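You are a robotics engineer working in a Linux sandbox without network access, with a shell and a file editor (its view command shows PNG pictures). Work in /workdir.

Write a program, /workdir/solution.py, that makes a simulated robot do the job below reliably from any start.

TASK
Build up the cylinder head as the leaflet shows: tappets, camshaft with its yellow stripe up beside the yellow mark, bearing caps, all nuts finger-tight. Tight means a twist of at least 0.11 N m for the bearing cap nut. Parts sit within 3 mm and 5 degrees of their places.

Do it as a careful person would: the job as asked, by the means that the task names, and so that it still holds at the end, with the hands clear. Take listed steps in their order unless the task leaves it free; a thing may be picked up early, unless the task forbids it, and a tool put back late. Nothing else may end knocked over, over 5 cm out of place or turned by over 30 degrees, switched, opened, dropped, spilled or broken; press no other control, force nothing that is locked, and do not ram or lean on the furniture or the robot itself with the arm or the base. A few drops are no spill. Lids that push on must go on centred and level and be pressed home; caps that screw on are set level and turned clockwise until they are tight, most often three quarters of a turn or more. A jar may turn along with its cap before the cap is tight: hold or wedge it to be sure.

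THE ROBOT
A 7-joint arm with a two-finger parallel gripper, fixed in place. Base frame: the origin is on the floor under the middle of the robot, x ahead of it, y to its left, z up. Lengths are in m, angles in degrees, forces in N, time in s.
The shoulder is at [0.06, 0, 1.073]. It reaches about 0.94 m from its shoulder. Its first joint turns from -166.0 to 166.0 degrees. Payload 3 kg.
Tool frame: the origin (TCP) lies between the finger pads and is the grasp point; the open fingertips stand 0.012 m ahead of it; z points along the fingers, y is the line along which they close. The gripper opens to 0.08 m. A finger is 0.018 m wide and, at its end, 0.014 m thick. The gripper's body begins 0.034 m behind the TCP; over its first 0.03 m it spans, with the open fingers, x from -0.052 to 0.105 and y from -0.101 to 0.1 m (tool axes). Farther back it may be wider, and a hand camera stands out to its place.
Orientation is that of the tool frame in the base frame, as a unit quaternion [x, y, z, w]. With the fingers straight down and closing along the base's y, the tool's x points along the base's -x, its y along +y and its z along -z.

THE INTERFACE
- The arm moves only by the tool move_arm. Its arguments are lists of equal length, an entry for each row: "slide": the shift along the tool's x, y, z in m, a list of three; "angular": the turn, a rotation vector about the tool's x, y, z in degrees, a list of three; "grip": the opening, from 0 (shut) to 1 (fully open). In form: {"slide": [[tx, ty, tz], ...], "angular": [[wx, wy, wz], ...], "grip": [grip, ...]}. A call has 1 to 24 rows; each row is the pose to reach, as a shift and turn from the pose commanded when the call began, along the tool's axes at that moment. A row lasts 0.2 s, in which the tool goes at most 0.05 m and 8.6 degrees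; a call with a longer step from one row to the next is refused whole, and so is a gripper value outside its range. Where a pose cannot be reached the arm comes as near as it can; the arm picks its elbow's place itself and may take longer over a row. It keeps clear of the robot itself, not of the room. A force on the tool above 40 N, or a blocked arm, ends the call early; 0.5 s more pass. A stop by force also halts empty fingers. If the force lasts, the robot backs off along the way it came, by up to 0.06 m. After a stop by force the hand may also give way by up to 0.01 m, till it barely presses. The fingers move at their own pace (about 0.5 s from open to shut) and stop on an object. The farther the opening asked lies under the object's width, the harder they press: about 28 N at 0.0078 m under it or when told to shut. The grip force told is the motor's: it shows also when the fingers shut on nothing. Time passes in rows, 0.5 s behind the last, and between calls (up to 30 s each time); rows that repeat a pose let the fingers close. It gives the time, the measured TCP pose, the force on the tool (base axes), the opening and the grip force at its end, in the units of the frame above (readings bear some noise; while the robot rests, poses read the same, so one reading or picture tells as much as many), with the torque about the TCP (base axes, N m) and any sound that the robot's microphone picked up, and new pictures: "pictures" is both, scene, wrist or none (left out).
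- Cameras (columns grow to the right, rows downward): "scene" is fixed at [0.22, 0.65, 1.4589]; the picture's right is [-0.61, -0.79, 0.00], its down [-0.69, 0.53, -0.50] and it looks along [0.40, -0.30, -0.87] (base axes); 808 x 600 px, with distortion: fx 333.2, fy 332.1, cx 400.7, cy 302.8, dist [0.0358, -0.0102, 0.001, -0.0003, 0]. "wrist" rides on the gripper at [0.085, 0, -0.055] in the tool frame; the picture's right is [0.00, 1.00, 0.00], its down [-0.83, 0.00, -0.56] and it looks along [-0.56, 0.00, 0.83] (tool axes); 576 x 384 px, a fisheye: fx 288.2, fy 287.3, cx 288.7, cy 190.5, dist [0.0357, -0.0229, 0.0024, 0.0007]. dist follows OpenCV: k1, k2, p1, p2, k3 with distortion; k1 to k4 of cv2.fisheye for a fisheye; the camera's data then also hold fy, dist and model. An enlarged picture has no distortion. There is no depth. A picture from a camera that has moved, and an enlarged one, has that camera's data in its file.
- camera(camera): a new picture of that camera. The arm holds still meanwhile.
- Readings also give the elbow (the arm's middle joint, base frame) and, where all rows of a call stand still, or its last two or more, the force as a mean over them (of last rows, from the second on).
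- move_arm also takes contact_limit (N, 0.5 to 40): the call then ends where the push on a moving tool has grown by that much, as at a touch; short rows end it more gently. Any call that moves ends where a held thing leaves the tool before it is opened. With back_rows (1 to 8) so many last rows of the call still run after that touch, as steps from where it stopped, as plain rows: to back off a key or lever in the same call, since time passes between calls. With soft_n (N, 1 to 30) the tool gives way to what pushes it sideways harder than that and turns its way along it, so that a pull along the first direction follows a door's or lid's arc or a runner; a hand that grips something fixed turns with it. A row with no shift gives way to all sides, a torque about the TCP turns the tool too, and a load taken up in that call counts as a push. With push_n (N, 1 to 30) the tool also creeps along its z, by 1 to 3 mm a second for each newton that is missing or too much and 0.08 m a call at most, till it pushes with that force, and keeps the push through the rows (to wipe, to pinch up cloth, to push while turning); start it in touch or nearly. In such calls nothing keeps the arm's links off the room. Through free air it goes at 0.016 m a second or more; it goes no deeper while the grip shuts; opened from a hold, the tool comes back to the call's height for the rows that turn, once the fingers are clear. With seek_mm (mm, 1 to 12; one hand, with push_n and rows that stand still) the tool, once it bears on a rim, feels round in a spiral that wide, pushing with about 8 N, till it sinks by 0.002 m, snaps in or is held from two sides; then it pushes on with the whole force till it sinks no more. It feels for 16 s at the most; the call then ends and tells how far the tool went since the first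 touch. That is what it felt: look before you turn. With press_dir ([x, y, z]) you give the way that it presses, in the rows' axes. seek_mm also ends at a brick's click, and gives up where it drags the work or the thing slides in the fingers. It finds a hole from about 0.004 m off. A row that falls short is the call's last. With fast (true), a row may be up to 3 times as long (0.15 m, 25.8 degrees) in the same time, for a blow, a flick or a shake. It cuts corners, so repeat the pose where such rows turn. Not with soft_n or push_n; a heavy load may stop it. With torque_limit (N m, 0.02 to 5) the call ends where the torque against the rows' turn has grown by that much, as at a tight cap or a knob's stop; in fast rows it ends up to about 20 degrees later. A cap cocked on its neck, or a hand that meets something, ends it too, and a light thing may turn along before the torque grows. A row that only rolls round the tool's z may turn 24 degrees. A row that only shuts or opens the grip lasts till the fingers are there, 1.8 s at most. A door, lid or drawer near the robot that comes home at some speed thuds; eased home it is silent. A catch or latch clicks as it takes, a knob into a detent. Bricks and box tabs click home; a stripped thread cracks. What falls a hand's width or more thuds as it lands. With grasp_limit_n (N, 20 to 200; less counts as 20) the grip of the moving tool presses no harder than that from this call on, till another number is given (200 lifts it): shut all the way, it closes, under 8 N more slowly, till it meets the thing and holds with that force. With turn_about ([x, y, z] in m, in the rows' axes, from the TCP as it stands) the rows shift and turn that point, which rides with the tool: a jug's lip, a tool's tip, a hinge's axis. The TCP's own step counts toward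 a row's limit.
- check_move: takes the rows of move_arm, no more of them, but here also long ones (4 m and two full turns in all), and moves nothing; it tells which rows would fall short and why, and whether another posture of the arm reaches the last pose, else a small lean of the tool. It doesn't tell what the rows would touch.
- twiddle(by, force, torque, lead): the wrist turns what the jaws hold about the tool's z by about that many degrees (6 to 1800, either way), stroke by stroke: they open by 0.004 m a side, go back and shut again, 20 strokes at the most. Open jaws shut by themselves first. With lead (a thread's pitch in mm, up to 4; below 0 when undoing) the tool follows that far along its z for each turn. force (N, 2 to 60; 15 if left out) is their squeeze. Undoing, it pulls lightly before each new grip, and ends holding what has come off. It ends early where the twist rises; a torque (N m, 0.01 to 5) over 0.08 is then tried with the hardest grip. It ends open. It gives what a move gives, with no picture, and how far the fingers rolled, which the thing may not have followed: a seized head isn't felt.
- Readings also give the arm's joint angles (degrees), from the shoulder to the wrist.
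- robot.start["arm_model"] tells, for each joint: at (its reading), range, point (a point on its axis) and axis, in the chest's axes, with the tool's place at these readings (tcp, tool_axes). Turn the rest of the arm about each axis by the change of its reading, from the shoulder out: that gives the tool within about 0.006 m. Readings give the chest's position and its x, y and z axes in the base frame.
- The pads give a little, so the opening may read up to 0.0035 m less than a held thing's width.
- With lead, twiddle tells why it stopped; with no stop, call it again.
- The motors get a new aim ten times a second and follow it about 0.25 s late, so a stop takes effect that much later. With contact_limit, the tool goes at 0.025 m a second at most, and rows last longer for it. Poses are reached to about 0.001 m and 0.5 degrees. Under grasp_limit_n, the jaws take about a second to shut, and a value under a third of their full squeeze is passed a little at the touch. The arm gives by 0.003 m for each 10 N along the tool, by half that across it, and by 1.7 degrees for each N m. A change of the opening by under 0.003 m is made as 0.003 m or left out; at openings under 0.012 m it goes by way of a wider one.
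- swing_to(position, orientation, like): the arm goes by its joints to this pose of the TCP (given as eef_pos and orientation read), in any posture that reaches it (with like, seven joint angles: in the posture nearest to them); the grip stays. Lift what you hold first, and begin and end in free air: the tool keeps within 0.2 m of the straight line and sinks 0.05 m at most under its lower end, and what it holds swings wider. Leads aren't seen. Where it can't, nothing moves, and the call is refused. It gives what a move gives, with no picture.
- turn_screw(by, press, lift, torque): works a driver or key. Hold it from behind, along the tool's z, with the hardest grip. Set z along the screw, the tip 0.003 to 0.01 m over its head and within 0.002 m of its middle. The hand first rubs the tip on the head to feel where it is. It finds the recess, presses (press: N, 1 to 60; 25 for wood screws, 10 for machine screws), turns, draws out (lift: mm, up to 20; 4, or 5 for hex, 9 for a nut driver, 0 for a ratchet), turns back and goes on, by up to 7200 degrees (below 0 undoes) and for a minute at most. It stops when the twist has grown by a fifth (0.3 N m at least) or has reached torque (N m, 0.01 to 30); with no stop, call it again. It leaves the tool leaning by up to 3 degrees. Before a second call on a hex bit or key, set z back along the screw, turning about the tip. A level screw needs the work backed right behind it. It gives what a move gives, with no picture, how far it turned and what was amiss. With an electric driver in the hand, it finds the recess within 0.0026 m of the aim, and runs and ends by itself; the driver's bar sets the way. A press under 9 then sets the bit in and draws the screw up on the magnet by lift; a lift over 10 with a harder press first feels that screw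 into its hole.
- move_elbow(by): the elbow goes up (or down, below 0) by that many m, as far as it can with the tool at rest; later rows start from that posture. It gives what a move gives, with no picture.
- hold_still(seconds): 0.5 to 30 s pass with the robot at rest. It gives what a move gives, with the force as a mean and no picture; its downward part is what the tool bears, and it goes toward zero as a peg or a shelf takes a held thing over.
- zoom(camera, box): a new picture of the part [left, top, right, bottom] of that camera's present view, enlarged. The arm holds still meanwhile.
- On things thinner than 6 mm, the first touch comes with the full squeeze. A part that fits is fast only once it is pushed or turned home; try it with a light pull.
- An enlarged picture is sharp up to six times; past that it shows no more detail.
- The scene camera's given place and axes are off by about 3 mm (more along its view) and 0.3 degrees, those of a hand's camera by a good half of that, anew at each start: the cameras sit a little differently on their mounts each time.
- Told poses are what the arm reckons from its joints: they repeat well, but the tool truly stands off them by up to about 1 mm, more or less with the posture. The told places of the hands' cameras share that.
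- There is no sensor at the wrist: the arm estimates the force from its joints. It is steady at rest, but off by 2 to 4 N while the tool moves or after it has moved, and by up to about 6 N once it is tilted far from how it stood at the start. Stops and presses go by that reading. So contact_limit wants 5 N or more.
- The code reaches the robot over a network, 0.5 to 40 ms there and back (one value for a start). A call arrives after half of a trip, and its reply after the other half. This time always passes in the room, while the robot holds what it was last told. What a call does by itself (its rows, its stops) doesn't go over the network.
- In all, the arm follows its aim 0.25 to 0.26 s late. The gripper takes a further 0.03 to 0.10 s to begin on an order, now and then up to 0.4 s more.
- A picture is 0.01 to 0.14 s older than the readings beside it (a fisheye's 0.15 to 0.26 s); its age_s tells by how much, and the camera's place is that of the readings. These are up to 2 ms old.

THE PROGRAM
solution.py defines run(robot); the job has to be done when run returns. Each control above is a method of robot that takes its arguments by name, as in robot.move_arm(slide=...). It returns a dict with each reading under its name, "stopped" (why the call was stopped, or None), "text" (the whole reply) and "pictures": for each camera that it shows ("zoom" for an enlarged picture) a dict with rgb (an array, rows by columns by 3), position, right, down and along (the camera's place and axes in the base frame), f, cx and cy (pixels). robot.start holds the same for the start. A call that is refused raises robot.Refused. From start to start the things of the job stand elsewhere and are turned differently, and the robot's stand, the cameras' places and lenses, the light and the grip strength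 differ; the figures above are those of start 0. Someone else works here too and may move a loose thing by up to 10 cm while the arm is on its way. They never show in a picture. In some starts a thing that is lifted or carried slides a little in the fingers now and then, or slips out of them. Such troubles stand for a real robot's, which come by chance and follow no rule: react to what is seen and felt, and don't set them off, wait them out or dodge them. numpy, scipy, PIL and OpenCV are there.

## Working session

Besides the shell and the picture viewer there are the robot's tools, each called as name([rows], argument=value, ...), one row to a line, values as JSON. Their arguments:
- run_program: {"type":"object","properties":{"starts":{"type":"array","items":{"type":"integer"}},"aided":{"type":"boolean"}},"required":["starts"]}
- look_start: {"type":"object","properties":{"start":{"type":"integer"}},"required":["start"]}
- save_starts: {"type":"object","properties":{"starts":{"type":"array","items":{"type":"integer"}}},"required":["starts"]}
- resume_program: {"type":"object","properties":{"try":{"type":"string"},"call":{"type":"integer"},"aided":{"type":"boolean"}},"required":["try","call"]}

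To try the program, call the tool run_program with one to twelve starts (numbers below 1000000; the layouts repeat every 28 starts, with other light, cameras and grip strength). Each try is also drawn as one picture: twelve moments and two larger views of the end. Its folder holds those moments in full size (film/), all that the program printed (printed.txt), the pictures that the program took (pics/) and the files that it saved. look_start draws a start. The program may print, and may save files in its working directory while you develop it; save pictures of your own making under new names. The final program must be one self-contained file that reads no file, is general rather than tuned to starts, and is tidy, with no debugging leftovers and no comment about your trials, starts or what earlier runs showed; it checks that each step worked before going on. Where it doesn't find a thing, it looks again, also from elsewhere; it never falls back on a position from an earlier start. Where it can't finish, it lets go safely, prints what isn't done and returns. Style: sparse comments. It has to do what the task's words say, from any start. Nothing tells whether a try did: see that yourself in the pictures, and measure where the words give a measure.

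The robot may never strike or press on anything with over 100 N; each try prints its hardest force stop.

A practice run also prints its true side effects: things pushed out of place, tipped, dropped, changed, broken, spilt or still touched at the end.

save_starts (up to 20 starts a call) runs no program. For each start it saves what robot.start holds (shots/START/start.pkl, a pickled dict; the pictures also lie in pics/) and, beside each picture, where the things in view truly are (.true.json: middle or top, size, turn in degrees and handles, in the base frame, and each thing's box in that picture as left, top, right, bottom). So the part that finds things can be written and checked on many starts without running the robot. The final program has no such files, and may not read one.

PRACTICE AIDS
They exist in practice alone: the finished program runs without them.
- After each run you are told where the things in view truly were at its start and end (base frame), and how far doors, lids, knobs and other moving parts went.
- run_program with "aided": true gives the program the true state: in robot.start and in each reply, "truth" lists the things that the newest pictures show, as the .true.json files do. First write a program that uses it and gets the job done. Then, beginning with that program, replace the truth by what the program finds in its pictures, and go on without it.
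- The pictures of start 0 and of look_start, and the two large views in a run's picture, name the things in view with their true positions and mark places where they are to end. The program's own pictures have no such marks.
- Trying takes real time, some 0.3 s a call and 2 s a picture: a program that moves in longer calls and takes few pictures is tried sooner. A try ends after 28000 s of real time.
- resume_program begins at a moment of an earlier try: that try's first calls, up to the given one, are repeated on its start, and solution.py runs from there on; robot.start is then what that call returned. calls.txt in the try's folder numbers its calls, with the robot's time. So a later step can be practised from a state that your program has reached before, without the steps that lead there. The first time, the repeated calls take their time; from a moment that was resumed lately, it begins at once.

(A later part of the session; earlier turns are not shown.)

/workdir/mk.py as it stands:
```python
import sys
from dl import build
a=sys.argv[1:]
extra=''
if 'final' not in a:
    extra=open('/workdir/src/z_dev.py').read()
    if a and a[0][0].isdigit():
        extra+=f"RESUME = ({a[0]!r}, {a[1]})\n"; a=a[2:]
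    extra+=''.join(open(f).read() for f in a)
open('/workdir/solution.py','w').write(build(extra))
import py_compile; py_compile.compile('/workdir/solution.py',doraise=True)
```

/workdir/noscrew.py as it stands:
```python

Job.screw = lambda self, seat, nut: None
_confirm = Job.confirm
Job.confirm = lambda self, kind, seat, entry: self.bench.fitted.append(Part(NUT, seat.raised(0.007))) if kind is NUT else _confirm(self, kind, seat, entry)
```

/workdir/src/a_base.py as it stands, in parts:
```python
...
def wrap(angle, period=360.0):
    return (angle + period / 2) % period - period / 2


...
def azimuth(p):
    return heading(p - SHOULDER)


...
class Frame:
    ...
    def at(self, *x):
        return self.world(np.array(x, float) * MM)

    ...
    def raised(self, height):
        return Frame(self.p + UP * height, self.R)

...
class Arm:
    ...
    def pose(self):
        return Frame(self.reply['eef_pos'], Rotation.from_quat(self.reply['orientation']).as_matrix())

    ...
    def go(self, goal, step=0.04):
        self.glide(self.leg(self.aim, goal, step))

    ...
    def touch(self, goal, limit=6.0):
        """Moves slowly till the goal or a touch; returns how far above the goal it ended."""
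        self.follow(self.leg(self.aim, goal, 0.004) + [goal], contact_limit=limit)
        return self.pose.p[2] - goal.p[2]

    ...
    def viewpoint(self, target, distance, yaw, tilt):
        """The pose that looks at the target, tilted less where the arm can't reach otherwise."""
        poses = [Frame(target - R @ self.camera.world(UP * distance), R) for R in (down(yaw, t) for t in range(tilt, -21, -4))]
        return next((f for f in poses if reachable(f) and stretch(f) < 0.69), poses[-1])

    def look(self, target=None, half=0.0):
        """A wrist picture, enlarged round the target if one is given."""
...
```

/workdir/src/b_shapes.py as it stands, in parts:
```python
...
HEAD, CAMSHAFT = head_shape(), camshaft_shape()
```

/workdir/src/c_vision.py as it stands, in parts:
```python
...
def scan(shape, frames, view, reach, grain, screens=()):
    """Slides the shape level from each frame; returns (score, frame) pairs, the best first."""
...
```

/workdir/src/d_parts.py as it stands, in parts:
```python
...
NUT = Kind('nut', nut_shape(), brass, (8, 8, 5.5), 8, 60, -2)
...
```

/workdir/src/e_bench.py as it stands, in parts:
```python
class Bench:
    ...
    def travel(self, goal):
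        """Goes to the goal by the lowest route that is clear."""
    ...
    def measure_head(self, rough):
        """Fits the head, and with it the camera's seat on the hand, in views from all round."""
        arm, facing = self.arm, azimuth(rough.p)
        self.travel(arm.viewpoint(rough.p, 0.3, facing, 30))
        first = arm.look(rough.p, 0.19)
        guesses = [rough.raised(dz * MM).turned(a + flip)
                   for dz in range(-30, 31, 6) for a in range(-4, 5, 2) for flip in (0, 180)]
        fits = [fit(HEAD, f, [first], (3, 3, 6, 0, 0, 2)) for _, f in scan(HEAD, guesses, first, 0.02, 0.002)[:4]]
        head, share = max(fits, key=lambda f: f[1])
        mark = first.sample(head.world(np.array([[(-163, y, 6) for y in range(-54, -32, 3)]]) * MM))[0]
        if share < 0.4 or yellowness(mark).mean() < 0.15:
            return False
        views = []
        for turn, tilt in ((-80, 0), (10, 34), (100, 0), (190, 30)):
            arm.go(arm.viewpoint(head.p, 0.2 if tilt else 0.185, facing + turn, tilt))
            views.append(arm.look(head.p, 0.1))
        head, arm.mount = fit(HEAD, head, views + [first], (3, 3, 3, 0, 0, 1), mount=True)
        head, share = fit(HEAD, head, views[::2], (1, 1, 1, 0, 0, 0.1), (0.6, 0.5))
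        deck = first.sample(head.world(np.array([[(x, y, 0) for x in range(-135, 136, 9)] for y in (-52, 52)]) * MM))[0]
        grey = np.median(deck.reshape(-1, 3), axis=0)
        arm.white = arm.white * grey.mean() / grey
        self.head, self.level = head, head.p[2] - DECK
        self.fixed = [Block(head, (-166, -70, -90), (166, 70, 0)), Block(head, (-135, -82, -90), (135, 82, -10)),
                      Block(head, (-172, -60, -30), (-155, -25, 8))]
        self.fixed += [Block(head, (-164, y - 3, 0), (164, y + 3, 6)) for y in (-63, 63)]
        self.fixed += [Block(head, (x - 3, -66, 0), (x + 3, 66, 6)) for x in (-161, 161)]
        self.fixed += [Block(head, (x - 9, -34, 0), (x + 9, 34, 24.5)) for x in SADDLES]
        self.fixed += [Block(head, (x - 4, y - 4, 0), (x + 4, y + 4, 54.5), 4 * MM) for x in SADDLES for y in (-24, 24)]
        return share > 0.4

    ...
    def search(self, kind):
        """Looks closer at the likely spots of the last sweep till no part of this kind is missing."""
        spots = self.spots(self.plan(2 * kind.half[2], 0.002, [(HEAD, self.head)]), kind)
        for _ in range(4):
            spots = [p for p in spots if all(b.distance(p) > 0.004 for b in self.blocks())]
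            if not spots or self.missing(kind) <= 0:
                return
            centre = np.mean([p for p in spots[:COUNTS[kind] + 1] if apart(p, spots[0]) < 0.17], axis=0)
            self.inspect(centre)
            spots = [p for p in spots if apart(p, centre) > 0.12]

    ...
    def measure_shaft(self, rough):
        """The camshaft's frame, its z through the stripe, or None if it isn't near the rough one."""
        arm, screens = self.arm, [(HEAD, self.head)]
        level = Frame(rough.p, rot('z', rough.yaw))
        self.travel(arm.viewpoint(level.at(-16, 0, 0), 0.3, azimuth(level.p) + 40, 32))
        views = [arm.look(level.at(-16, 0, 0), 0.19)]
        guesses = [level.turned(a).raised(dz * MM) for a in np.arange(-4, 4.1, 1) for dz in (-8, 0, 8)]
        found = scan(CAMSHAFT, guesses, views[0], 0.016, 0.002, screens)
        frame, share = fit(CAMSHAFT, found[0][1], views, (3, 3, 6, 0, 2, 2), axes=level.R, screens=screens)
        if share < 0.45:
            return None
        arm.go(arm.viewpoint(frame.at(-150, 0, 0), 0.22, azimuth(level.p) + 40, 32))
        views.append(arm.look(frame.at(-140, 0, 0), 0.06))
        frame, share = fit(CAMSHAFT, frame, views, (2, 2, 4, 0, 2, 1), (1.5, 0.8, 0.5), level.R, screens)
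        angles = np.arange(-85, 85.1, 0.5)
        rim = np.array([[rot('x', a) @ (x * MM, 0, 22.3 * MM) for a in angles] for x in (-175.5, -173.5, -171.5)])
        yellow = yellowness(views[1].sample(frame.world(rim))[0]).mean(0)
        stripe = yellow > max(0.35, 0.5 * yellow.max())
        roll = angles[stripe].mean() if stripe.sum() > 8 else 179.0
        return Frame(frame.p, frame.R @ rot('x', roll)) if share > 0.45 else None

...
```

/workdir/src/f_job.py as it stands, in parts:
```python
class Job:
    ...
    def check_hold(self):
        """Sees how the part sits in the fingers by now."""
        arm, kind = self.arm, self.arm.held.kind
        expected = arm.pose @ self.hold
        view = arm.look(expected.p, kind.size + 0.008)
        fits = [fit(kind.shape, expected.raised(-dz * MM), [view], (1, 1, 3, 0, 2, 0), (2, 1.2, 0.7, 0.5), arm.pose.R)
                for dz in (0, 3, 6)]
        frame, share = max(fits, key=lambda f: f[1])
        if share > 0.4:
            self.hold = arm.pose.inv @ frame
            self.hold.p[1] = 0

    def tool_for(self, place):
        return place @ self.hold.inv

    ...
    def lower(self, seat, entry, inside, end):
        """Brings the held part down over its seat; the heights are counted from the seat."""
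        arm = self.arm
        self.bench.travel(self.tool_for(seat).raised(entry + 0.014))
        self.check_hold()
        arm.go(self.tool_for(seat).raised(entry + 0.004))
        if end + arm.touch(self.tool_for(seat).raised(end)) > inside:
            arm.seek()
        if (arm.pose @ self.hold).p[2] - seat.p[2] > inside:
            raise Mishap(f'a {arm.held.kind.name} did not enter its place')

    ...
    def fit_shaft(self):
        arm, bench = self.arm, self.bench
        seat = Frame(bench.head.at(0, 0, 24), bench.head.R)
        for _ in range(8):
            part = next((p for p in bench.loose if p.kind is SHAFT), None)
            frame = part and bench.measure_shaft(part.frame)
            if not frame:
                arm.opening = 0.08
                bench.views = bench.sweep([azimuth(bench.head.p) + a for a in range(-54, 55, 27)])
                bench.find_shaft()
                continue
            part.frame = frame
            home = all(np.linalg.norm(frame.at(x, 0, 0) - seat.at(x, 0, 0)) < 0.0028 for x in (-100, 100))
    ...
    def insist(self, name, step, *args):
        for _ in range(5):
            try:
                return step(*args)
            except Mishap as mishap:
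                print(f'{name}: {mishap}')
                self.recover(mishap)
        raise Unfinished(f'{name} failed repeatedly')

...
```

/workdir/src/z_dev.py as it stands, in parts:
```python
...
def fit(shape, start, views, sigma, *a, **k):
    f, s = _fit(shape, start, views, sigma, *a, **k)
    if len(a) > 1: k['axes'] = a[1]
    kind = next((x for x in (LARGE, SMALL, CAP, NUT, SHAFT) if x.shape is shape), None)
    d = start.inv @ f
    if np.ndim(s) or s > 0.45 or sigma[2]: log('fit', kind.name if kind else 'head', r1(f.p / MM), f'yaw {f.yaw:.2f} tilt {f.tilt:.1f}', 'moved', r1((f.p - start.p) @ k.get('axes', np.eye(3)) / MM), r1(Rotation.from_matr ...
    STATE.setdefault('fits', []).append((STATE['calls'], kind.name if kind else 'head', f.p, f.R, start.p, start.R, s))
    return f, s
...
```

View /workdir/v/a.png

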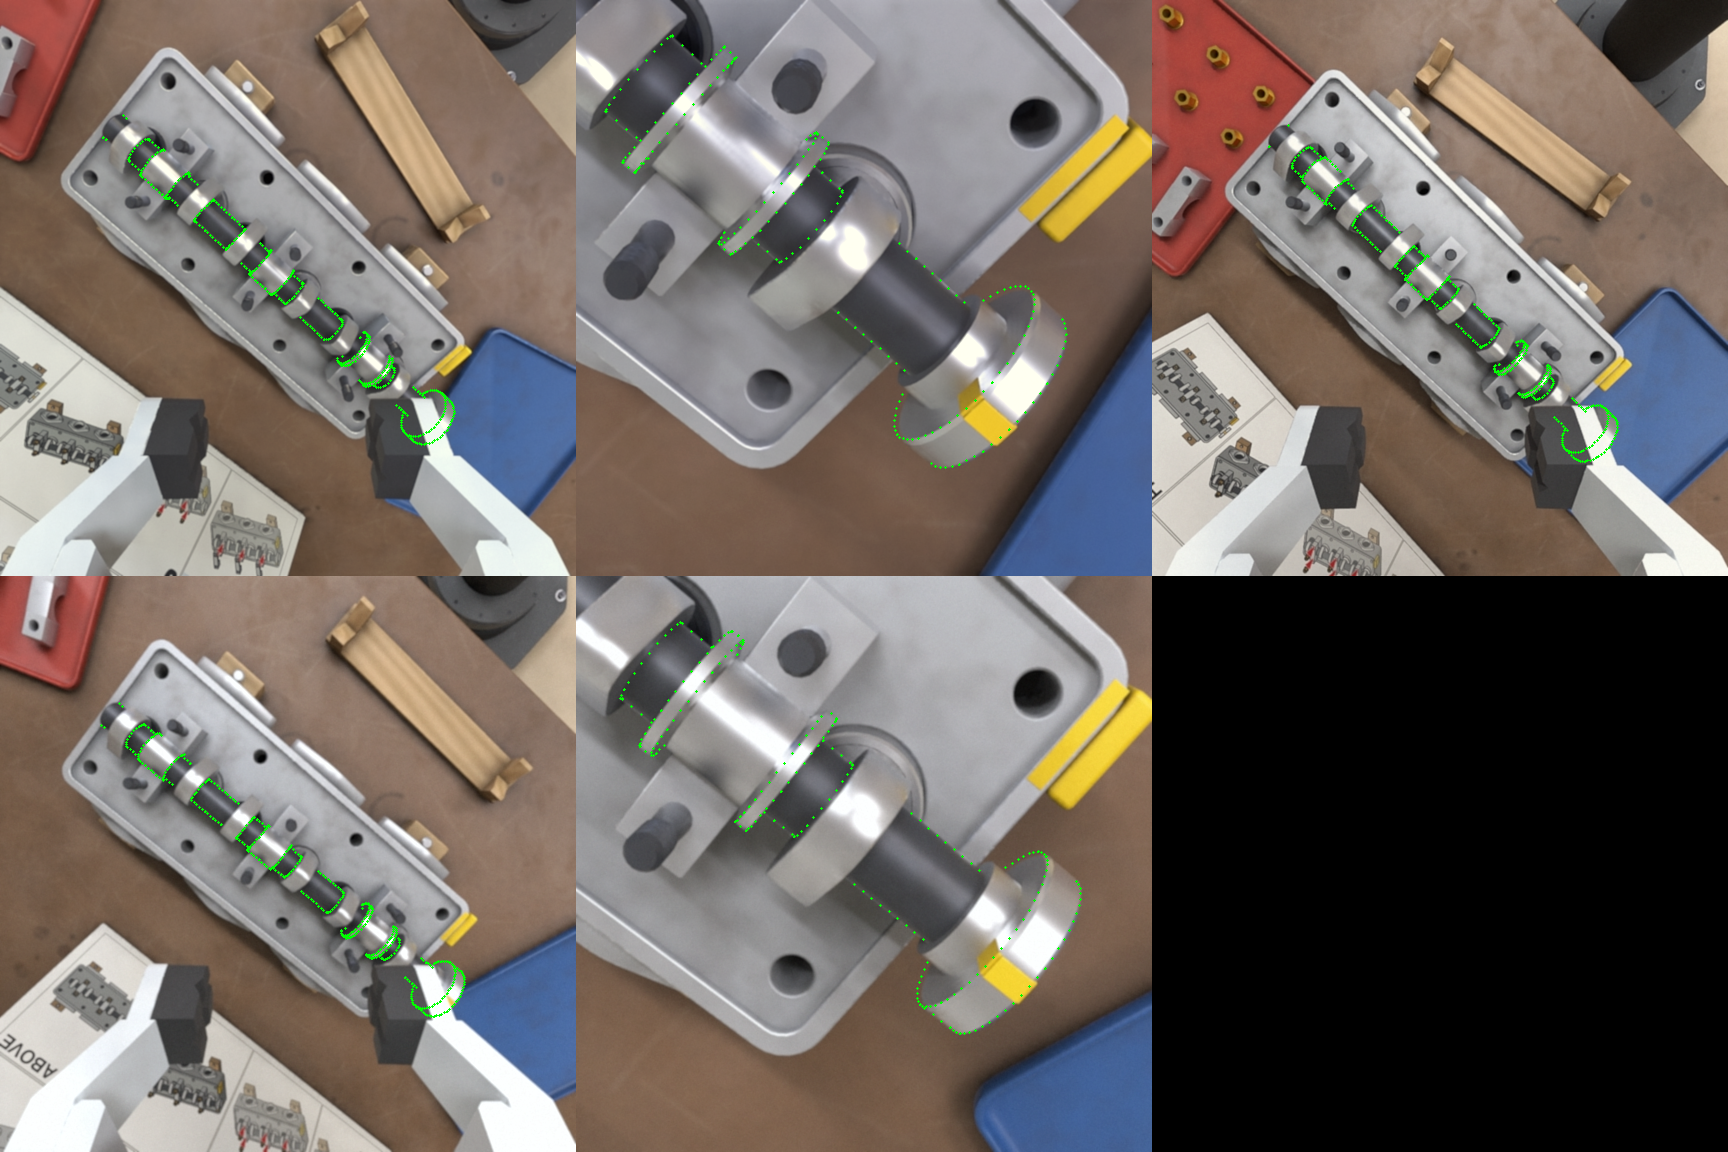

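```bash
cd /workdir && python3 - <<'E'
p='src/e_bench.py'; s=open(p).read()
s=s.replace("""        for turn, tilt in ((-80, 0), (10, 34), (100, 0), (190, 30)):
            arm.go(arm.viewpoint(head.p, 0.2 if tilt else 0.185, facing + turn, tilt))
            views.append(arm.look(head.p, 0.1))
""","""        for x, turn, tilt in ((-80, -80, 0), (80, 10, 34), (80, 100, 0), (-80, 190, 30)):
            arm.go(arm.viewpoint(head.at(x, 0, 0), 0.2 if tilt else 0.185, facing + turn, tilt))
            views.append(arm.look(head.at(x, 0, 0), 0.1))
""")
s=s.replace("""        self.travel(arm.viewpoint(level.at(-16, 0, 0), 0.3, azimuth(level.p) + 40, 32))
""","""        across = azimuth(level.p) + wrap(level.yaw + 90 - azimuth(level.p), 180)
        self.travel(arm.viewpoint(level.at(-16, 0, 0), 0.3, across, 32))
""")
s=s.replace("""        found = scan(CAMSHAFT, guesses, views[0], 0.016, 0.002, screens)
        frame, share = fit(CAMSHAFT, found[0][1], views, (3, 3, 6, 0, 2, 2), axes=level.R, screens=screens)
        if share < 0.45:
            return None
        arm.go(arm.viewpoint(frame.at(-150, 0, 0), 0.22, azimuth(level.p) + 40, 32))
""","""        guesses = [level] + [f for _, f in scan(CAMSHAFT, guesses, views[0], 0.016, 0.002, screens)[:3]]
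        frame, share = max((fit(CAMSHAFT, f, views, (3, 3, 4, 0, 2, 2), (1.5, 0.8, 0.5, 0.5), level.R, screens) for f in guesses),
                           key=lambda f: f[1])
        if share < 0.42:
            return None
        arm.go(arm.viewpoint(frame.at(-150, 0, 0), 0.22, across, 32))
""")
s=s.replace("if share > 0.45 else None","if share > 0.42 else None")
open(p,'w').write(s)
p='src/f_job.py'; s=open(p).read()
s=s.replace("""        if share > 0.4:
            self.hold = arm.pose.inv @ frame
            self.hold.p[1] = 0
""","""        if np.linalg.norm(frame.R - expected.R) < 0.06:
            frame, share = fit(kind.shape, Frame(frame.p, expected.R), [view], (1, 1, 1, 0, 0, 0), (0.7, 0.5), arm.pose.R)
        if share > 0.4:
            self.hold = arm.pose.inv @ frame
            self.hold.p[1] = 0
""")
s=s.replace("arm.touch(self.tool_for(seat).raised(end)) > inside","arm.touch(self.tool_for(seat).raised(end), 6 if arm.held.kind is NUT else 10) > inside")
s=s.replace("for _ in range(8):\n            part = next","for _ in range(4):\n            part = next").replace("for _ in range(5):\n            try","for _ in range(3):\n            try")
open(p,'w').write(s)
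E
python3 mk.py noscrew.py
```

```text
(no output)
```

run_program(starts=[0,1,2,3,4,5,7,8], aided=true)

```text
start 0: the program ran to its end; ended at 1012 s after 520 calls; force stops 0; side effects: none; picture: runs/024_start0/film.png
truly, at the start (base frame, m): large silver tappet middle [0.213, 0.701, 0.757], turned -28.0 degrees; small black tappet middle [0.277, 0.666, 0.757], turned -28.0 degrees; large silver tappet middle [0.309, 0.726, 0.757], turned -28.0 degrees; small black tappet middle [0.246, 0.76, 0.757], turned -28.0 degrees; large silver tappet middle [0.278, 0.82, 0.757], turned -28.0 degrees; small black tappet middle [0.341, 0.786, 0.757], turned -28.0 degrees; camshaft middle [0.39, 0.424, 0.769], turned -55.0 degrees; bearing cap middle [0.747, 0.356, 0.754], turned -31.0 degrees; bearing cap middle [0.792, 0.327, 0.754], turned -36.0 degrees; bearing cap middle [0.838, 0.298, 0.754], turned -32.0 degrees; bearing cap nut middle [0.704, 0.289, 0.749], turned -33.0 degrees; bearing cap nut middle [0.677, 0.247, 0.749], turned -24.0 degrees; bearing cap nut middle [0.749, 0.26, 0.749], turned -16.0 degrees; bearing cap nut middle [0.722, 0.218, 0.749], turned -7.0 degrees; bearing cap nut middle [0.795, 0.231, 0.749], turned 1.0 degrees; bearing cap nut middle [0.767, 0.189, 0.749], turned 10.0 degrees
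truly, at the end (base frame, m): large silver tappet middle [0.427, 0.609, 0.82], turned -74.0 degrees; small black tappet middle [0.467, 0.568, 0.82], turned -74.0 degrees; large silver tappet middle [0.497, 0.538, 0.82], turned -84.0 degrees; small black tappet middle [0.538, 0.497, 0.82], turned -62.0 degrees; large silver tappet middle [0.568, 0.467, 0.82], turned -68.0 degrees; small black tappet middle [0.609, 0.426, 0.82], turned -55.0 degrees; camshaft middle [0.507, 0.528, 0.848], turned -45.0 degrees; bearing cap middle [0.518, 0.517, 0.859], turned -45.0 degrees; bearing cap middle [0.447, 0.588, 0.859], turned -46.0 degrees; bearing cap middle [0.838, 0.298, 0.754], turned -32.0 degrees; bearing cap nut middle [0.704, 0.289, 0.749], turned -33.0 degrees; bearing cap nut middle [0.677, 0.247, 0.749], turned -24.0 degrees; bearing cap nut middle [0.749, 0.26, 0.749], turned -16.0 degrees; bearing cap nut middle [0.722, 0.218, 0.749], turned -7.0 degrees; bearing cap nut middle [0.795, 0.231, 0.749], turned 1.0 degrees; bearing cap nut middle [0.768, 0.189, 0.749], turned 10.0 degrees
bearing cap: no bearing cap could be taken
bearing cap: no bearing cap could be taken
bearing cap: no bearing cap could be taken
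Traceback (most recent call last):
  File "solution.py", line 1304, in run
    _run(Spy(robot))
    ~~~~^^^^^^^^^^^^
  File "solution.py", line 1212, in run
    Job(robot).run()
    ~~~~~~~~~~~~~~^^
  File "solution.py", line 1204, in run
    self.insist('bearing cap', self.fit_cap, x)
    ~~~~~~~~~~~^^^^^^^^^^^^^^^^^^^^^^^^^^^^^^^^
  File "solution.py", line 1295, in _ins
    _insist(self, name, *a)
    ~~~~~~~^^^^^^^^^^^^^^^^
  File "solution.py", line 1181, in insist
    raise Unfinished(f'{name} failed repeatedly')
<run_path>.Unfinished: bearing cap failed repeatedly

real 830 cpu 147 loose 7 fitted 9

start 1: the program ran to its end; ended at 272 s after 137 calls; force stops 0; side effects: none; picture: runs/024_start1/film.png
truly, at the start (base frame, m): large silver tappet middle [0.198, 0.621, 0.757], turned -45.0 degrees; small black tappet middle [0.249, 0.57, 0.757], turned -45.0 degrees; large silver tappet middle [0.297, 0.619, 0.757], turned -45.0 degrees; small black tappet middle [0.246, 0.669, 0.757], turned -45.0 degrees; large silver tappet middle [0.294, 0.718, 0.757], turned -45.0 degrees; small black tappet middle [0.345, 0.667, 0.757], turned -45.0 degrees; camshaft middle [0.382, 0.366, 0.769], turned -37.0 degrees; bearing cap middle [0.722, 0.413, 0.754], turned -39.0 degrees; bearing cap middle [0.762, 0.377, 0.754], turned -44.0 degrees; bearing cap middle [0.803, 0.342, 0.754], turned -40.0 degrees; bearing cap nut middle [0.669, 0.353, 0.749], turned -41.0 degrees; bearing cap nut middle [0.636, 0.316, 0.749], turned -32.0 degrees; bearing cap nut middle [0.71, 0.317, 0.749], turned -24.0 degrees; bearing cap nut middle [0.676, 0.28, 0.749], turned -15.0 degrees; bearing cap nut middle [0.75, 0.282, 0.749], turned -7.0 degrees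; bearing cap nut middle [0.717, 0.244, 0.749], turned 2.0 degrees
truly, at the end (base frame, m): large silver tappet middle [0.391, 0.574, 0.82], turned -82.0 degrees; small black tappet middle [0.503, 0.462, 0.82], turned 66.0 degrees; large silver tappet middle [0.532, 0.432, 0.82], turned 102.0 degrees; small black tappet middle [0.432, 0.533, 0.82], turned -68.0 degrees; large silver tappet middle [0.462, 0.503, 0.82], turned -79.0 degrees; small black tappet middle [0.589, 0.156, 0.753], turned 93.0 degrees; camshaft middle [0.382, 0.366, 0.769], turned -37.0 degrees; bearing cap middle [0.722, 0.413, 0.754], turned -39.0 degrees; bearing cap middle [0.762, 0.377, 0.754], turned -44.0 degrees; bearing cap middle [0.803, 0.342, 0.754], turned -40.0 degrees; bearing cap nut middle [0.669, 0.353, 0.749], turned -41.0 degrees; bearing cap nut middle [0.636, 0.316, 0.749], turned -32.0 degrees; bearing cap nut middle [0.71, 0.317, 0.749], turned -24.0 degrees; bearing cap nut middle [0.676, 0.28, 0.749], turned -15.0 degrees; bearing cap nut middle [0.75, 0.282, 0.749], turned -7.0 degrees; bearing cap nut middle [0.717, 0.244, 0.749], turned 2.0 degrees
small tappet: a small tappet did not go home
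small tappet: a small tappet did not enter its place
small tappet: a small tappet did not enter its place
Traceback (most recent call last):
  File "solution.py", line 1304, in run
    _run(Spy(robot))
    ~~~~^^^^^^^^^^^^
  File "solution.py", line 1212, in run
    Job(robot).run()
    ~~~~~~~~~~~~~~^^
  File "solution.py", line 1201, in run
    self.insist(kind.name, self.fit_tappet, kind, x)
    ~~~~~~~~~~~^^^^^^^^^^^^^^^^^^^^^^^^^^^^^^^^^^^^^
  File "solution.py", line 1295, in _ins
    _insist(self, name, *a)
    ~~~~~~~^^^^^^^^^^^^^^^^
  File "solution.py", line 1181, in insist
    raise Unfinished(f'{name} failed repeatedly')
<run_path>.Unfinished: small tappet failed repeatedly

real 277 cpu 27 loose 12 fitted 4

start 2: the program ran to its end; ended at 478 s after 283 calls; force stops 0; side effects: none; picture: runs/024_start2/film.png
truly, at the start (base frame, m): large silver tappet middle [0.668, 0.407, 0.757], turned -108.0 degrees; small black tappet middle [0.646, 0.338, 0.757], turned -108.0 degrees; large silver tappet middle [0.71, 0.317, 0.757], turned -108.0 degrees; small black tappet middle [0.733, 0.385, 0.757], turned -108.0 degrees; large silver tappet middle [0.797, 0.364, 0.757], turned -108.0 degrees; small black tappet middle [0.775, 0.296, 0.757], turned -108.0 degrees; camshaft middle [0.55, 0.049, 0.769], turned -92.0 degrees; bearing cap middle [0.705, -0.286, 0.754], turned -68.0 degrees; bearing cap middle [0.723, -0.337, 0.754], turned -73.0 degrees; bearing cap middle [0.741, -0.388, 0.754], turned -69.0 degrees; bearing cap nut middle [0.63, -0.313, 0.749], turned -70.0 degrees; bearing cap nut middle [0.583, -0.33, 0.749], turned -61.0 degrees; bearing cap nut middle [0.648, -0.364, 0.749], turned -53.0 degrees; bearing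 cap nut middle [0.601, -0.381, 0.749], turned -44.0 degrees; bearing cap nut middle [0.666, -0.415, 0.749], turned -36.0 degrees; bearing cap nut middle [0.619, -0.432, 0.749], turned -27.0 degrees
truly, at the end (base frame, m): small black tappet middle [0.732, 0.071, 0.82], turned -138.0 degrees; small black tappet middle [0.732, -0.029, 0.82], turned -138.0 degrees; small black tappet middle [0.732, -0.129, 0.82], turned -129.0 degrees; camshaft middle [0.732, 0.015, 0.848], turned -90.0 degrees; bearing cap middle [0.732, 0.0, 0.859], turned -90.0 degrees; bearing cap middle [0.732, 0.1, 0.859], turned -90.0 degrees; bearing cap middle [0.732, -0.1, 0.859], turned -90.0 degrees; bearing cap nut middle [0.708, 0.0, 0.881], turned -60.0 degrees; bearing cap nut middle [0.756, 0.0, 0.881], turned -60.0 degrees; bearing cap nut middle [0.756, -0.1, 0.881], turned 0.0 degrees; bearing cap nut middle [0.756, 0.1, 0.881], turned 0.0 degrees; bearing cap nut middle [0.708, -0.1, 0.881], turned 0.0 degrees; bearing cap nut middle [0.708, 0.1, 0.881], turned 0.0 degrees; camshaft rest middle [0.549, 0.033, 0.754], turned -92.0 degrees; bearing cap tray middle [0.672, -0.355, 0.746], turned -70.0 degrees; cylinder head leaflet middle [1.02, 0.133, 0.873], turned -91.0 degrees
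real 456 cpu 31 loose 0 fitted 16

start 3: the program ran to its end; ended at 567 s after 340 calls; force stops 1, the hardest at 72 N; side effects: none; picture: runs/024_start3/film.png
truly, at the start (base frame, m): large silver tappet middle [0.06, 0.682, 0.757], turned -8.0 degrees; small black tappet middle [0.131, 0.672, 0.757], turned -8.0 degrees; large silver tappet middle [0.141, 0.74, 0.757], turned -8.0 degrees; small black tappet middle [0.07, 0.75, 0.757], turned -8.0 degrees; large silver tappet middle [0.079, 0.817, 0.757], turned -8.0 degrees; small black tappet middle [0.15, 0.807, 0.757], turned -8.0 degrees; camshaft middle [0.206, 0.323, 0.769], turned -45.0 degrees; bearing cap middle [0.541, 0.382, 0.754], turned -56.0 degrees; bearing cap middle [0.569, 0.336, 0.754], turned -61.0 degrees; bearing cap middle [0.597, 0.29, 0.754], turned -57.0 degrees; bearing cap nut middle [0.473, 0.34, 0.749], turned -58.0 degrees; bearing cap nut middle [0.43, 0.314, 0.749], turned -49.0 degrees; bearing cap nut middle [0.501, 0.294, 0.749], turned -41.0 degrees; bearing cap nut middle [0.458, 0.268, 0.749], turned -32.0 degrees; bearing cap nut middle [0.529, 0.248, 0.749], turned -24.0 degrees; bearing cap nut middle [0.487, 0.222, 0.749], turned -15.0 degrees
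truly, at the end (base frame, m): large silver tappet middle [0.285, 0.538, 0.82], turned 36.0 degrees; large silver tappet middle [0.356, 0.467, 0.82], turned -53.0 degrees; small black tappet middle [0.326, 0.497, 0.82], turned -43.0 degrees; camshaft middle [0.295, 0.528, 0.848], turned -45.0 degrees; bearing cap middle [0.376, 0.446, 0.859], turned -45.0 degrees; bearing cap middle [0.235, 0.588, 0.859], turned -46.0 degrees; bearing cap middle [0.306, 0.517, 0.859], turned -45.0 degrees; bearing cap nut middle [0.359, 0.43, 0.881], turned -75.0 degrees; bearing cap nut middle [0.393, 0.464, 0.881], turned -15.0 degrees; bearing cap nut middle [0.252, 0.605, 0.881], turned -15.0 degrees; bearing cap nut middle [0.218, 0.571, 0.881], turned -105.0 degrees; bearing cap nut middle [0.322, 0.535, 0.881], turned -16.0 degrees; bearing cap nut middle [0.288, 0.501, 0.881], turned 45.0 degrees; cylinder head leaflet middle [0.568, 0.645, 0.873], turned -45.0 degrees; bearing cap tray middle [0.523, 0.308, 0.746], turned -58.0 degrees; camshaft rest middle [0.217, 0.311, 0.754], turned -45.0 degrees
large tappet: a large tappet slipped out of the fingers
real 521 cpu 47 loose 0 fitted 16

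start 4: the program ran to its end; ended at 610 s after 359 calls; force stops 0; side effects: none; picture: runs/024_start4/film.png
truly, at the start (base frame, m): large silver tappet middle [0.17, 0.677, 0.757], turned -15.0 degrees; small black tappet middle [0.24, 0.658, 0.757], turned -15.0 degrees; large silver tappet middle [0.258, 0.723, 0.757], turned -15.0 degrees; small black tappet middle [0.188, 0.742, 0.757], turned -15.0 degrees; large silver tappet middle [0.206, 0.808, 0.757], turned -15.0 degrees; small black tappet middle [0.276, 0.789, 0.757], turned -15.0 degrees; camshaft middle [0.3, 0.317, 0.769], turned -49.0 degrees; bearing cap middle [0.702, 0.263, 0.754], turned -52.0 degrees; bearing cap middle [0.733, 0.219, 0.754], turned -57.0 degrees; bearing cap middle [0.765, 0.176, 0.754], turned -53.0 degrees; bearing cap nut middle [0.637, 0.216, 0.749], turned -54.0 degrees; bearing cap nut middle [0.596, 0.187, 0.749], turned -45.0 degrees; bearing cap nut middle [0.669, 0.173, 0.749], turned -37.0 degrees; bearing cap nut middle [0.628, 0.143, 0.749], turned -28.0 degrees; bearing cap nut middle [0.7, 0.129, 0.749], turned -20.0 degrees; bearing cap nut middle [0.66, 0.1, 0.749], turned -11.0 degrees
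truly, at the end (base frame, m): small black tappet middle [0.397, 0.497, 0.82], turned -39.0 degrees; large silver tappet middle [0.426, 0.467, 0.82], turned -13.0 degrees; small black tappet middle [0.467, 0.426, 0.82], turned -55.0 degrees; large silver tappet middle [0.497, 0.397, 0.82], turned -49.0 degrees; small black tappet middle [0.538, 0.356, 0.82], turned -40.0 degrees; camshaft middle [0.436, 0.458, 0.848], turned -45.0 degrees; bearing cap middle [0.447, 0.447, 0.859], turned -45.0 degrees; bearing cap middle [0.376, 0.517, 0.859], turned -45.0 degrees; bearing cap middle [0.518, 0.376, 0.859], turned -45.0 degrees; bearing cap nut middle [0.359, 0.501, 0.881], turned -15.0 degrees; bearing cap nut middle [0.464, 0.464, 0.881], turned -75.0 degrees; bearing cap nut middle [0.501, 0.359, 0.881], turned -15.0 degrees; bearing cap nut middle [0.393, 0.535, 0.881], turned 45.0 degrees; bearing cap nut middle [0.535, 0.393, 0.881], turned -15.0 degrees; bearing cap nut middle [0.43, 0.43, 0.881], turned 45.0 degrees; cylinder head leaflet middle [0.696, 0.626, 0.873], turned -38.0 degrees
camshaft: a camshaft slipped out of the fingers
camshaft: the camshaft does not lie home with its stripe up
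real 555 cpu 41 loose 0 fitted 16

start 5: the program ran to its end; ended at 408 s after 252 calls; force stops 0; side effects: none; picture: runs/024_start5/film.png
truly, at the start (base frame, m): large silver tappet middle [0.47, 0.499, 0.757], turned -101.0 degrees; small black tappet middle [0.456, 0.428, 0.757], turned -101.0 degrees; large silver tappet middle [0.523, 0.415, 0.757], turned -101.0 degrees; small black tappet middle [0.536, 0.486, 0.757], turned -101.0 degrees; large silver tappet middle [0.603, 0.473, 0.757], turned -101.0 degrees; small black tappet middle [0.589, 0.402, 0.757], turned -101.0 degrees; camshaft middle [0.454, 0.1, 0.769], turned -85.0 degrees; bearing cap middle [0.735, -0.129, 0.754], turned -74.0 degrees; bearing cap middle [0.747, -0.181, 0.754], turned -79.0 degrees; bearing cap middle [0.76, -0.234, 0.754], turned -75.0 degrees; bearing cap nut middle [0.657, -0.148, 0.749], turned -76.0 degrees; bearing cap nut middle [0.608, -0.16, 0.749], turned -67.0 degrees; bearing cap nut middle [0.67, -0.2, 0.749], turned -59.0 degrees; bearing cap nut middle [0.621, -0.212, 0.749], turned -50.0 degrees; bearing cap nut middle [0.683, -0.253, 0.749], turned -42.0 degrees; bearing cap nut middle [0.634, -0.265, 0.749], turned -33.0 degrees
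truly, at the end (base frame, m): small black tappet middle [0.632, -0.029, 0.82], turned -152.0 degrees; small black tappet middle [0.632, 0.071, 0.82], turned -140.0 degrees; camshaft middle [0.632, 0.115, 0.848], turned -90.0 degrees; bearing cap middle [0.632, -0.001, 0.859], turned -90.0 degrees; bearing cap middle [0.632, 0.1, 0.859], turned -90.0 degrees; bearing cap middle [0.632, 0.2, 0.859], turned -90.0 degrees; bearing cap nut middle [0.608, 0.2, 0.881], turned -60.0 degrees; bearing cap nut middle [0.656, 0.2, 0.881], turned -60.0 degrees; bearing cap nut middle [0.656, 0.0, 0.881], turned -61.0 degrees; bearing cap nut middle [0.608, 0.0, 0.881], turned 1.0 degrees; bearing cap nut middle [0.656, 0.1, 0.881], turned 0.0 degrees; bearing cap nut middle [0.608, 0.1, 0.881], turned 0.0 degrees; cylinder head leaflet middle [0.852, 0.175, 0.873], turned -76.0 degrees; bearing cap tray middle [0.695, -0.194, 0.746], turned -76.0 degrees; camshaft rest middle [0.455, 0.085, 0.754], turned -85.0 degrees
real 382 cpu 30 loose 0 fitted 16

start 7: the program ran to its end; ended at 707 s after 332 calls; force stops 0; side effects: none; picture: runs/024_start7/film.png
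truly, at the start (base frame, m): large silver tappet middle [0.214, 0.724, 0.757], turned -73.0 degrees; small black tappet middle [0.235, 0.656, 0.757], turned -73.0 degrees; large silver tappet middle [0.3, 0.675, 0.757], turned -73.0 degrees; small black tappet middle [0.279, 0.744, 0.757], turned -73.0 degrees; large silver tappet middle [0.345, 0.763, 0.757], turned -73.0 degrees; small black tappet middle [0.365, 0.694, 0.757], turned -73.0 degrees; camshaft middle [0.443, 0.385, 0.769], turned -40.0 degrees; bearing cap middle [0.75, 0.29, 0.754], turned -49.0 degrees; bearing cap middle [0.784, 0.248, 0.754], turned -54.0 degrees; bearing cap middle [0.818, 0.206, 0.754], turned -50.0 degrees; bearing cap nut middle [0.688, 0.24, 0.749], turned -51.0 degrees; bearing cap nut middle [0.649, 0.208, 0.749], turned -42.0 degrees; bearing cap nut middle [0.722, 0.198, 0.749], turned -34.0 degrees; bearing cap nut middle [0.683, 0.166, 0.749], turned -25.0 degrees; bearing cap nut middle [0.756, 0.156, 0.749], turned -17.0 degrees; bearing cap nut middle [0.717, 0.124, 0.749], turned -8.0 degrees
truly, at the end (base frame, m): large silver tappet middle [0.568, 0.538, 0.82], turned -108.0 degrees; small black tappet middle [0.235, 0.656, 0.757], turned -73.0 degrees; large silver tappet middle [0.497, 0.609, 0.82], turned -98.0 degrees; small black tappet middle [0.279, 0.744, 0.757], turned -73.0 degrees; large silver tappet middle [0.637, 0.468, 0.832], turned -99.0 degrees; small black tappet middle [0.365, 0.694, 0.757], turned -73.0 degrees; camshaft middle [0.443, 0.385, 0.769], turned -40.0 degrees; bearing cap middle [0.75, 0.29, 0.754], turned -49.0 degrees; bearing cap middle [0.784, 0.248, 0.754], turned -54.0 degrees; bearing cap middle [0.818, 0.206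, 0.754], turned -50.0 degrees; bearing cap nut middle [0.688, 0.24, 0.749], turned -51.0 degrees; bearing cap nut middle [0.649, 0.208, 0.749], turned -42.0 degrees; bearing cap nut middle [0.722, 0.198, 0.749], turned -34.0 degrees; bearing cap nut middle [0.683, 0.166, 0.749], turned -25.0 degrees; bearing cap nut middle [0.756, 0.156, 0.749], turned -17.0 degrees; camshaft rest middle [0.455, 0.375, 0.754], turned -40.0 degrees
large tappet: a large tappet did not go home
large tappet: no large tappet could be taken
large tappet: no large tappet could be taken
Traceback (most recent call last):
  File "solution.py", line 1304, in run
    _run(Spy(robot))
    ~~~~^^^^^^^^^^^^
  File "solution.py", line 1212, in run
    Job(robot).run()
    ~~~~~~~~~~~~~~^^
  File "solution.py", line 1201, in run
    self.insist(kind.name, self.fit_tappet, kind, x)
    ~~~~~~~~~~~^^^^^^^^^^^^^^^^^^^^^^^^^^^^^^^^^^^^^
  File "solution.py", line 1295, in _ins
    _insist(self, name, *a)
    ~~~~~~~^^^^^^^^^^^^^^^^
  File "solution.py", line 1181, in insist
    raise Unfinished(f'{name} failed repeatedly')
<run_path>.Unfinished: large tappet failed repeatedly

real 601 cpu 138 loose 13 fitted 2

start 8: the program ran to its end; ended at 613 s after 336 calls; force stops 0; side effects: none; picture: runs/024_start8/film.png
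truly, at the start (base frame, m): large silver tappet middle [0.005, 0.714, 0.757], turned -50.0 degrees; small black tappet middle [0.052, 0.659, 0.757], turned -50.0 degrees; large silver tappet middle [0.104, 0.703, 0.757], turned -50.0 degrees; small black tappet middle [0.057, 0.758, 0.757], turned -50.0 degrees; large silver tappet middle [0.109, 0.802, 0.757], turned -50.0 degrees; small black tappet middle [0.155, 0.747, 0.757], turned -50.0 degrees; camshaft middle [0.224, 0.307, 0.769], turned -39.0 degrees; bearing cap middle [0.581, 0.376, 0.754], turned -44.0 degrees; bearing cap middle [0.618, 0.337, 0.754], turned -49.0 degrees; bearing cap middle [0.656, 0.298, 0.754], turned -45.0 degrees; bearing cap nut middle [0.523, 0.321, 0.749], turned -46.0 degrees; bearing cap nut middle [0.487, 0.286, 0.749], turned -37.0 degrees; bearing cap nut middle [0.561, 0.282, 0.749], turned -29.0 degrees; bearing cap nut middle [0.524, 0.247, 0.749], turned -20.0 degrees; bearing cap nut middle [0.598, 0.243, 0.749], turned -12.0 degrees; bearing cap nut middle [0.562, 0.208, 0.749], turned -3.0 degrees
truly, at the end (base frame, m): small black tappet middle [0.291, 0.533, 0.82], turned -94.0 degrees; small black tappet middle [0.361, 0.462, 0.82], turned -94.0 degrees; small black tappet middle [0.432, 0.391, 0.82], turned -89.0 degrees; camshaft middle [0.33, 0.493, 0.848], turned -45.0 degrees; bearing cap middle [0.341, 0.482, 0.859], turned -45.0 degrees; bearing cap middle [0.27, 0.553, 0.859], turned -46.0 degrees; bearing cap middle [0.412, 0.411, 0.859], turned -45.0 degrees; bearing cap nut middle [0.287, 0.57, 0.881], turned -75.0 degrees; bearing cap nut middle [0.395, 0.395, 0.881], turned -15.0 degrees; bearing cap nut middle [0.253, 0.536, 0.881],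 turned -15.0 degrees; bearing cap nut middle [0.358, 0.499, 0.881], turned -75.0 degrees; bearing cap nut middle [0.324, 0.465, 0.881], turned -15.0 degrees; bearing cap nut middle [0.429, 0.429, 0.881], turned 45.0 degrees; bearing cap tray middle [0.579, 0.3, 0.746], turned -46.0 degrees; camshaft rest middle [0.236, 0.297, 0.754], turned -39.0 degrees; cylinder head leaflet middle [0.494, 0.806, 0.873], turned -47.0 degrees
real 550 cpu 55 loose 0 fitted 16
```

```bash
cd /workdir; ls; ls runs | tail -20; wc -l src/*; cat mk.py; cat dl.py; cat sh.py
```

```text
__pycache__
ba.py
ba2.py
dl.py
fit0.pkl
grid.py
lib.py
meas.py
meas2.py
mk.py
mont.py
noscrew.py
pics
runs
sh.py
shots
solution.py
src
st_.py
start0
t1.py
t2.py
t3.py
t4.py
t5.py
t6.py
v
xb2.py
xbase.py
019_start6
020_start6
021_start0
021_start1
021_start2
021_start3
022_start0
022_start1
022_start2
023_start0
023_start1
023_start2
024_start0
024_start1
024_start2
024_start3
024_start4
024_start5
024_start7
024_start8
  257 src/a_base.py
  151 src/b_shapes.py
  183 src/c_vision.py
  106 src/d_parts.py
  188 src/e_bench.py
  317 src/f_job.py
   98 src/z_dev.py
 1300 total
import sys
from dl import build
a=sys.argv[1:]
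extra=''
if 'final' not in a:
    extra=open('/workdir/src/z_dev.py').read()
    if a and a[0][0].isdigit():
        extra+=f"RESUME = ({a[0]!r}, {a[1]})\n"; a=a[2:]
    extra+=''.join(open(f).read() for f in a)
open('/workdir/solution.py','w').write(build(extra))
import py_compile; py_compile.compile('/workdir/solution.py',doraise=True)
import json,glob,os,sys,cv2,numpy as np
def build(extra=''):
    src=''.join(open(f).read()+'\n\n' for f in sorted(glob.glob('/workdir/src/[a-y]_*.py')))
    return src.rstrip('\n')+'\n'+extra
def pic(f):
    f=f.rsplit('.',1)[0] if f.endswith(('.png','.json')) else f
    p=json.load(open(f+'.json')); p['rgb']=cv2.imread(f+'.png')[:,:,::-1].copy(); return p
def pics(run,pat='*'):
    fs=glob.glob(f'/workdir/runs/{run}/pics/{pat}.png')
    return sorted(fs,key=lambda f:int(os.path.basename(f).split('_')[0]))
def truth0(s):
    t=[]
    for f in glob.glob(f'/workdir/shots/{s%28}/pics/*.true.json'):
        for x in json.load(open(f))['things']:
            if not any(x['centre']==y['centre'] for y in t): t.append(x)
    return t
def save(ims,cols,out='/workdir/v/a.png'):
    ims=[np.clip(i,0,255).astype(np.uint8) for i in ims]
    ims=[i if i.ndim==3 else cv2.cvtColor(i,cv2.COLOR_GRAY2RGB) for i in ims]
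    H=max(i.shape[0] for i in ims);W=max(i.shape[1] for i in ims)
    ims=[cv2.copyMakeBorder(i,0,H-i.shape[0],0,W-i.shape[1],0) for i in ims]
    while len(ims)%cols: ims.append(np.zeros_like(ims[0]))
    cv2.imwrite(out,np.vstack([np.hstack(ims[i:i+cols]) for i in range(0,len(ims),cols)])[:,:,::-1])
def hand_of(g,v,width):
    cam=g['Frame']([0.085,0,-0.055],np.array([[0,1,0],[-0.827,0,-0.5622],[-0.5622,0,0.827]]).T)
    return [(g['finger_shape'](width), v.told@cam.inv)]
def draw(view,shape,frame,screens=(),col=(0,255,0),im=None):
    im=view.rgb.copy() if im is None else im
    P,T=shape.edges(frame,view.eye.p,list(screens)+view.screens)
    for u,v in view.project(frame.world(P)):
        if abs(u)<3000 and abs(v)<3000: cv2.circle(im,(int(u*8),int(v*8)),8,col,-1,shift=3)
    return im
def callpics(run):
    """call number -> picture file"""
    cs=[l.split() for l in open(f'/workdir/runs/{run}/calls.txt')]
    out={}
    for name in ('zoom','wrist'):
        ns=[int(c[0]) for c in cs if c[-1]==('zoom' if name=='zoom' else 'camera')]
        fs=[f for f in pics(run,'*_'+name) if not os.path.basename(f).startswith('000_')]
        out.update(zip(ns[len(ns)-len(fs):],fs))
    return out
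def show(run,calls,cols=3,size=None):
    m=callpics(run); ims=[]
    for c in calls:
        im=pic(m[c])['rgb']
        if size: im=cv2.resize(im,(size,round(size*im.shape[0]/im.shape[1])),interpolation=cv2.INTER_AREA)
        cv2.putText(im,str(c),(5,22),0,0.8,(0,255,0),2); ims.append(im)
    save(ims,cols)
class Past:
    """views of a finished run, as the program had them"""
    def __init__(self,g,key):
        import pickle,re
        self.g=g; self.run=glob.glob(f'/workdir/runs/{key}*')[0].split('/')[-1]
        self.st=st=pickle.load(open(f'/workdir/runs/{self.run}/state.pkl','rb'))
        self.mount,self.white=st['mount'],st['white']; self.m=callpics(self.run)
        self.head=st['head'] and g['Frame'](*st['head'])
    def view(self,c):
        g=self.g; P=pic(self.m[c]); pos,R,w=self.st['looks'][c] if 'looks' in self.st else (None,None,None)
        return g['View'](dict(P,position=pos),self,[(g['finger_shape'](w),g['Frame'](*R))]) if pos is not None else g['View'](P,self)
import sys
from dl import *
run=glob.glob(f'/workdir/runs/{sys.argv[1]}*')[0].split('/')[-1]
cs=[int(x) for x in sys.argv[2:]]
show(run,cs,min(len(cs),4),None if len(cs)<3 else 384)
```

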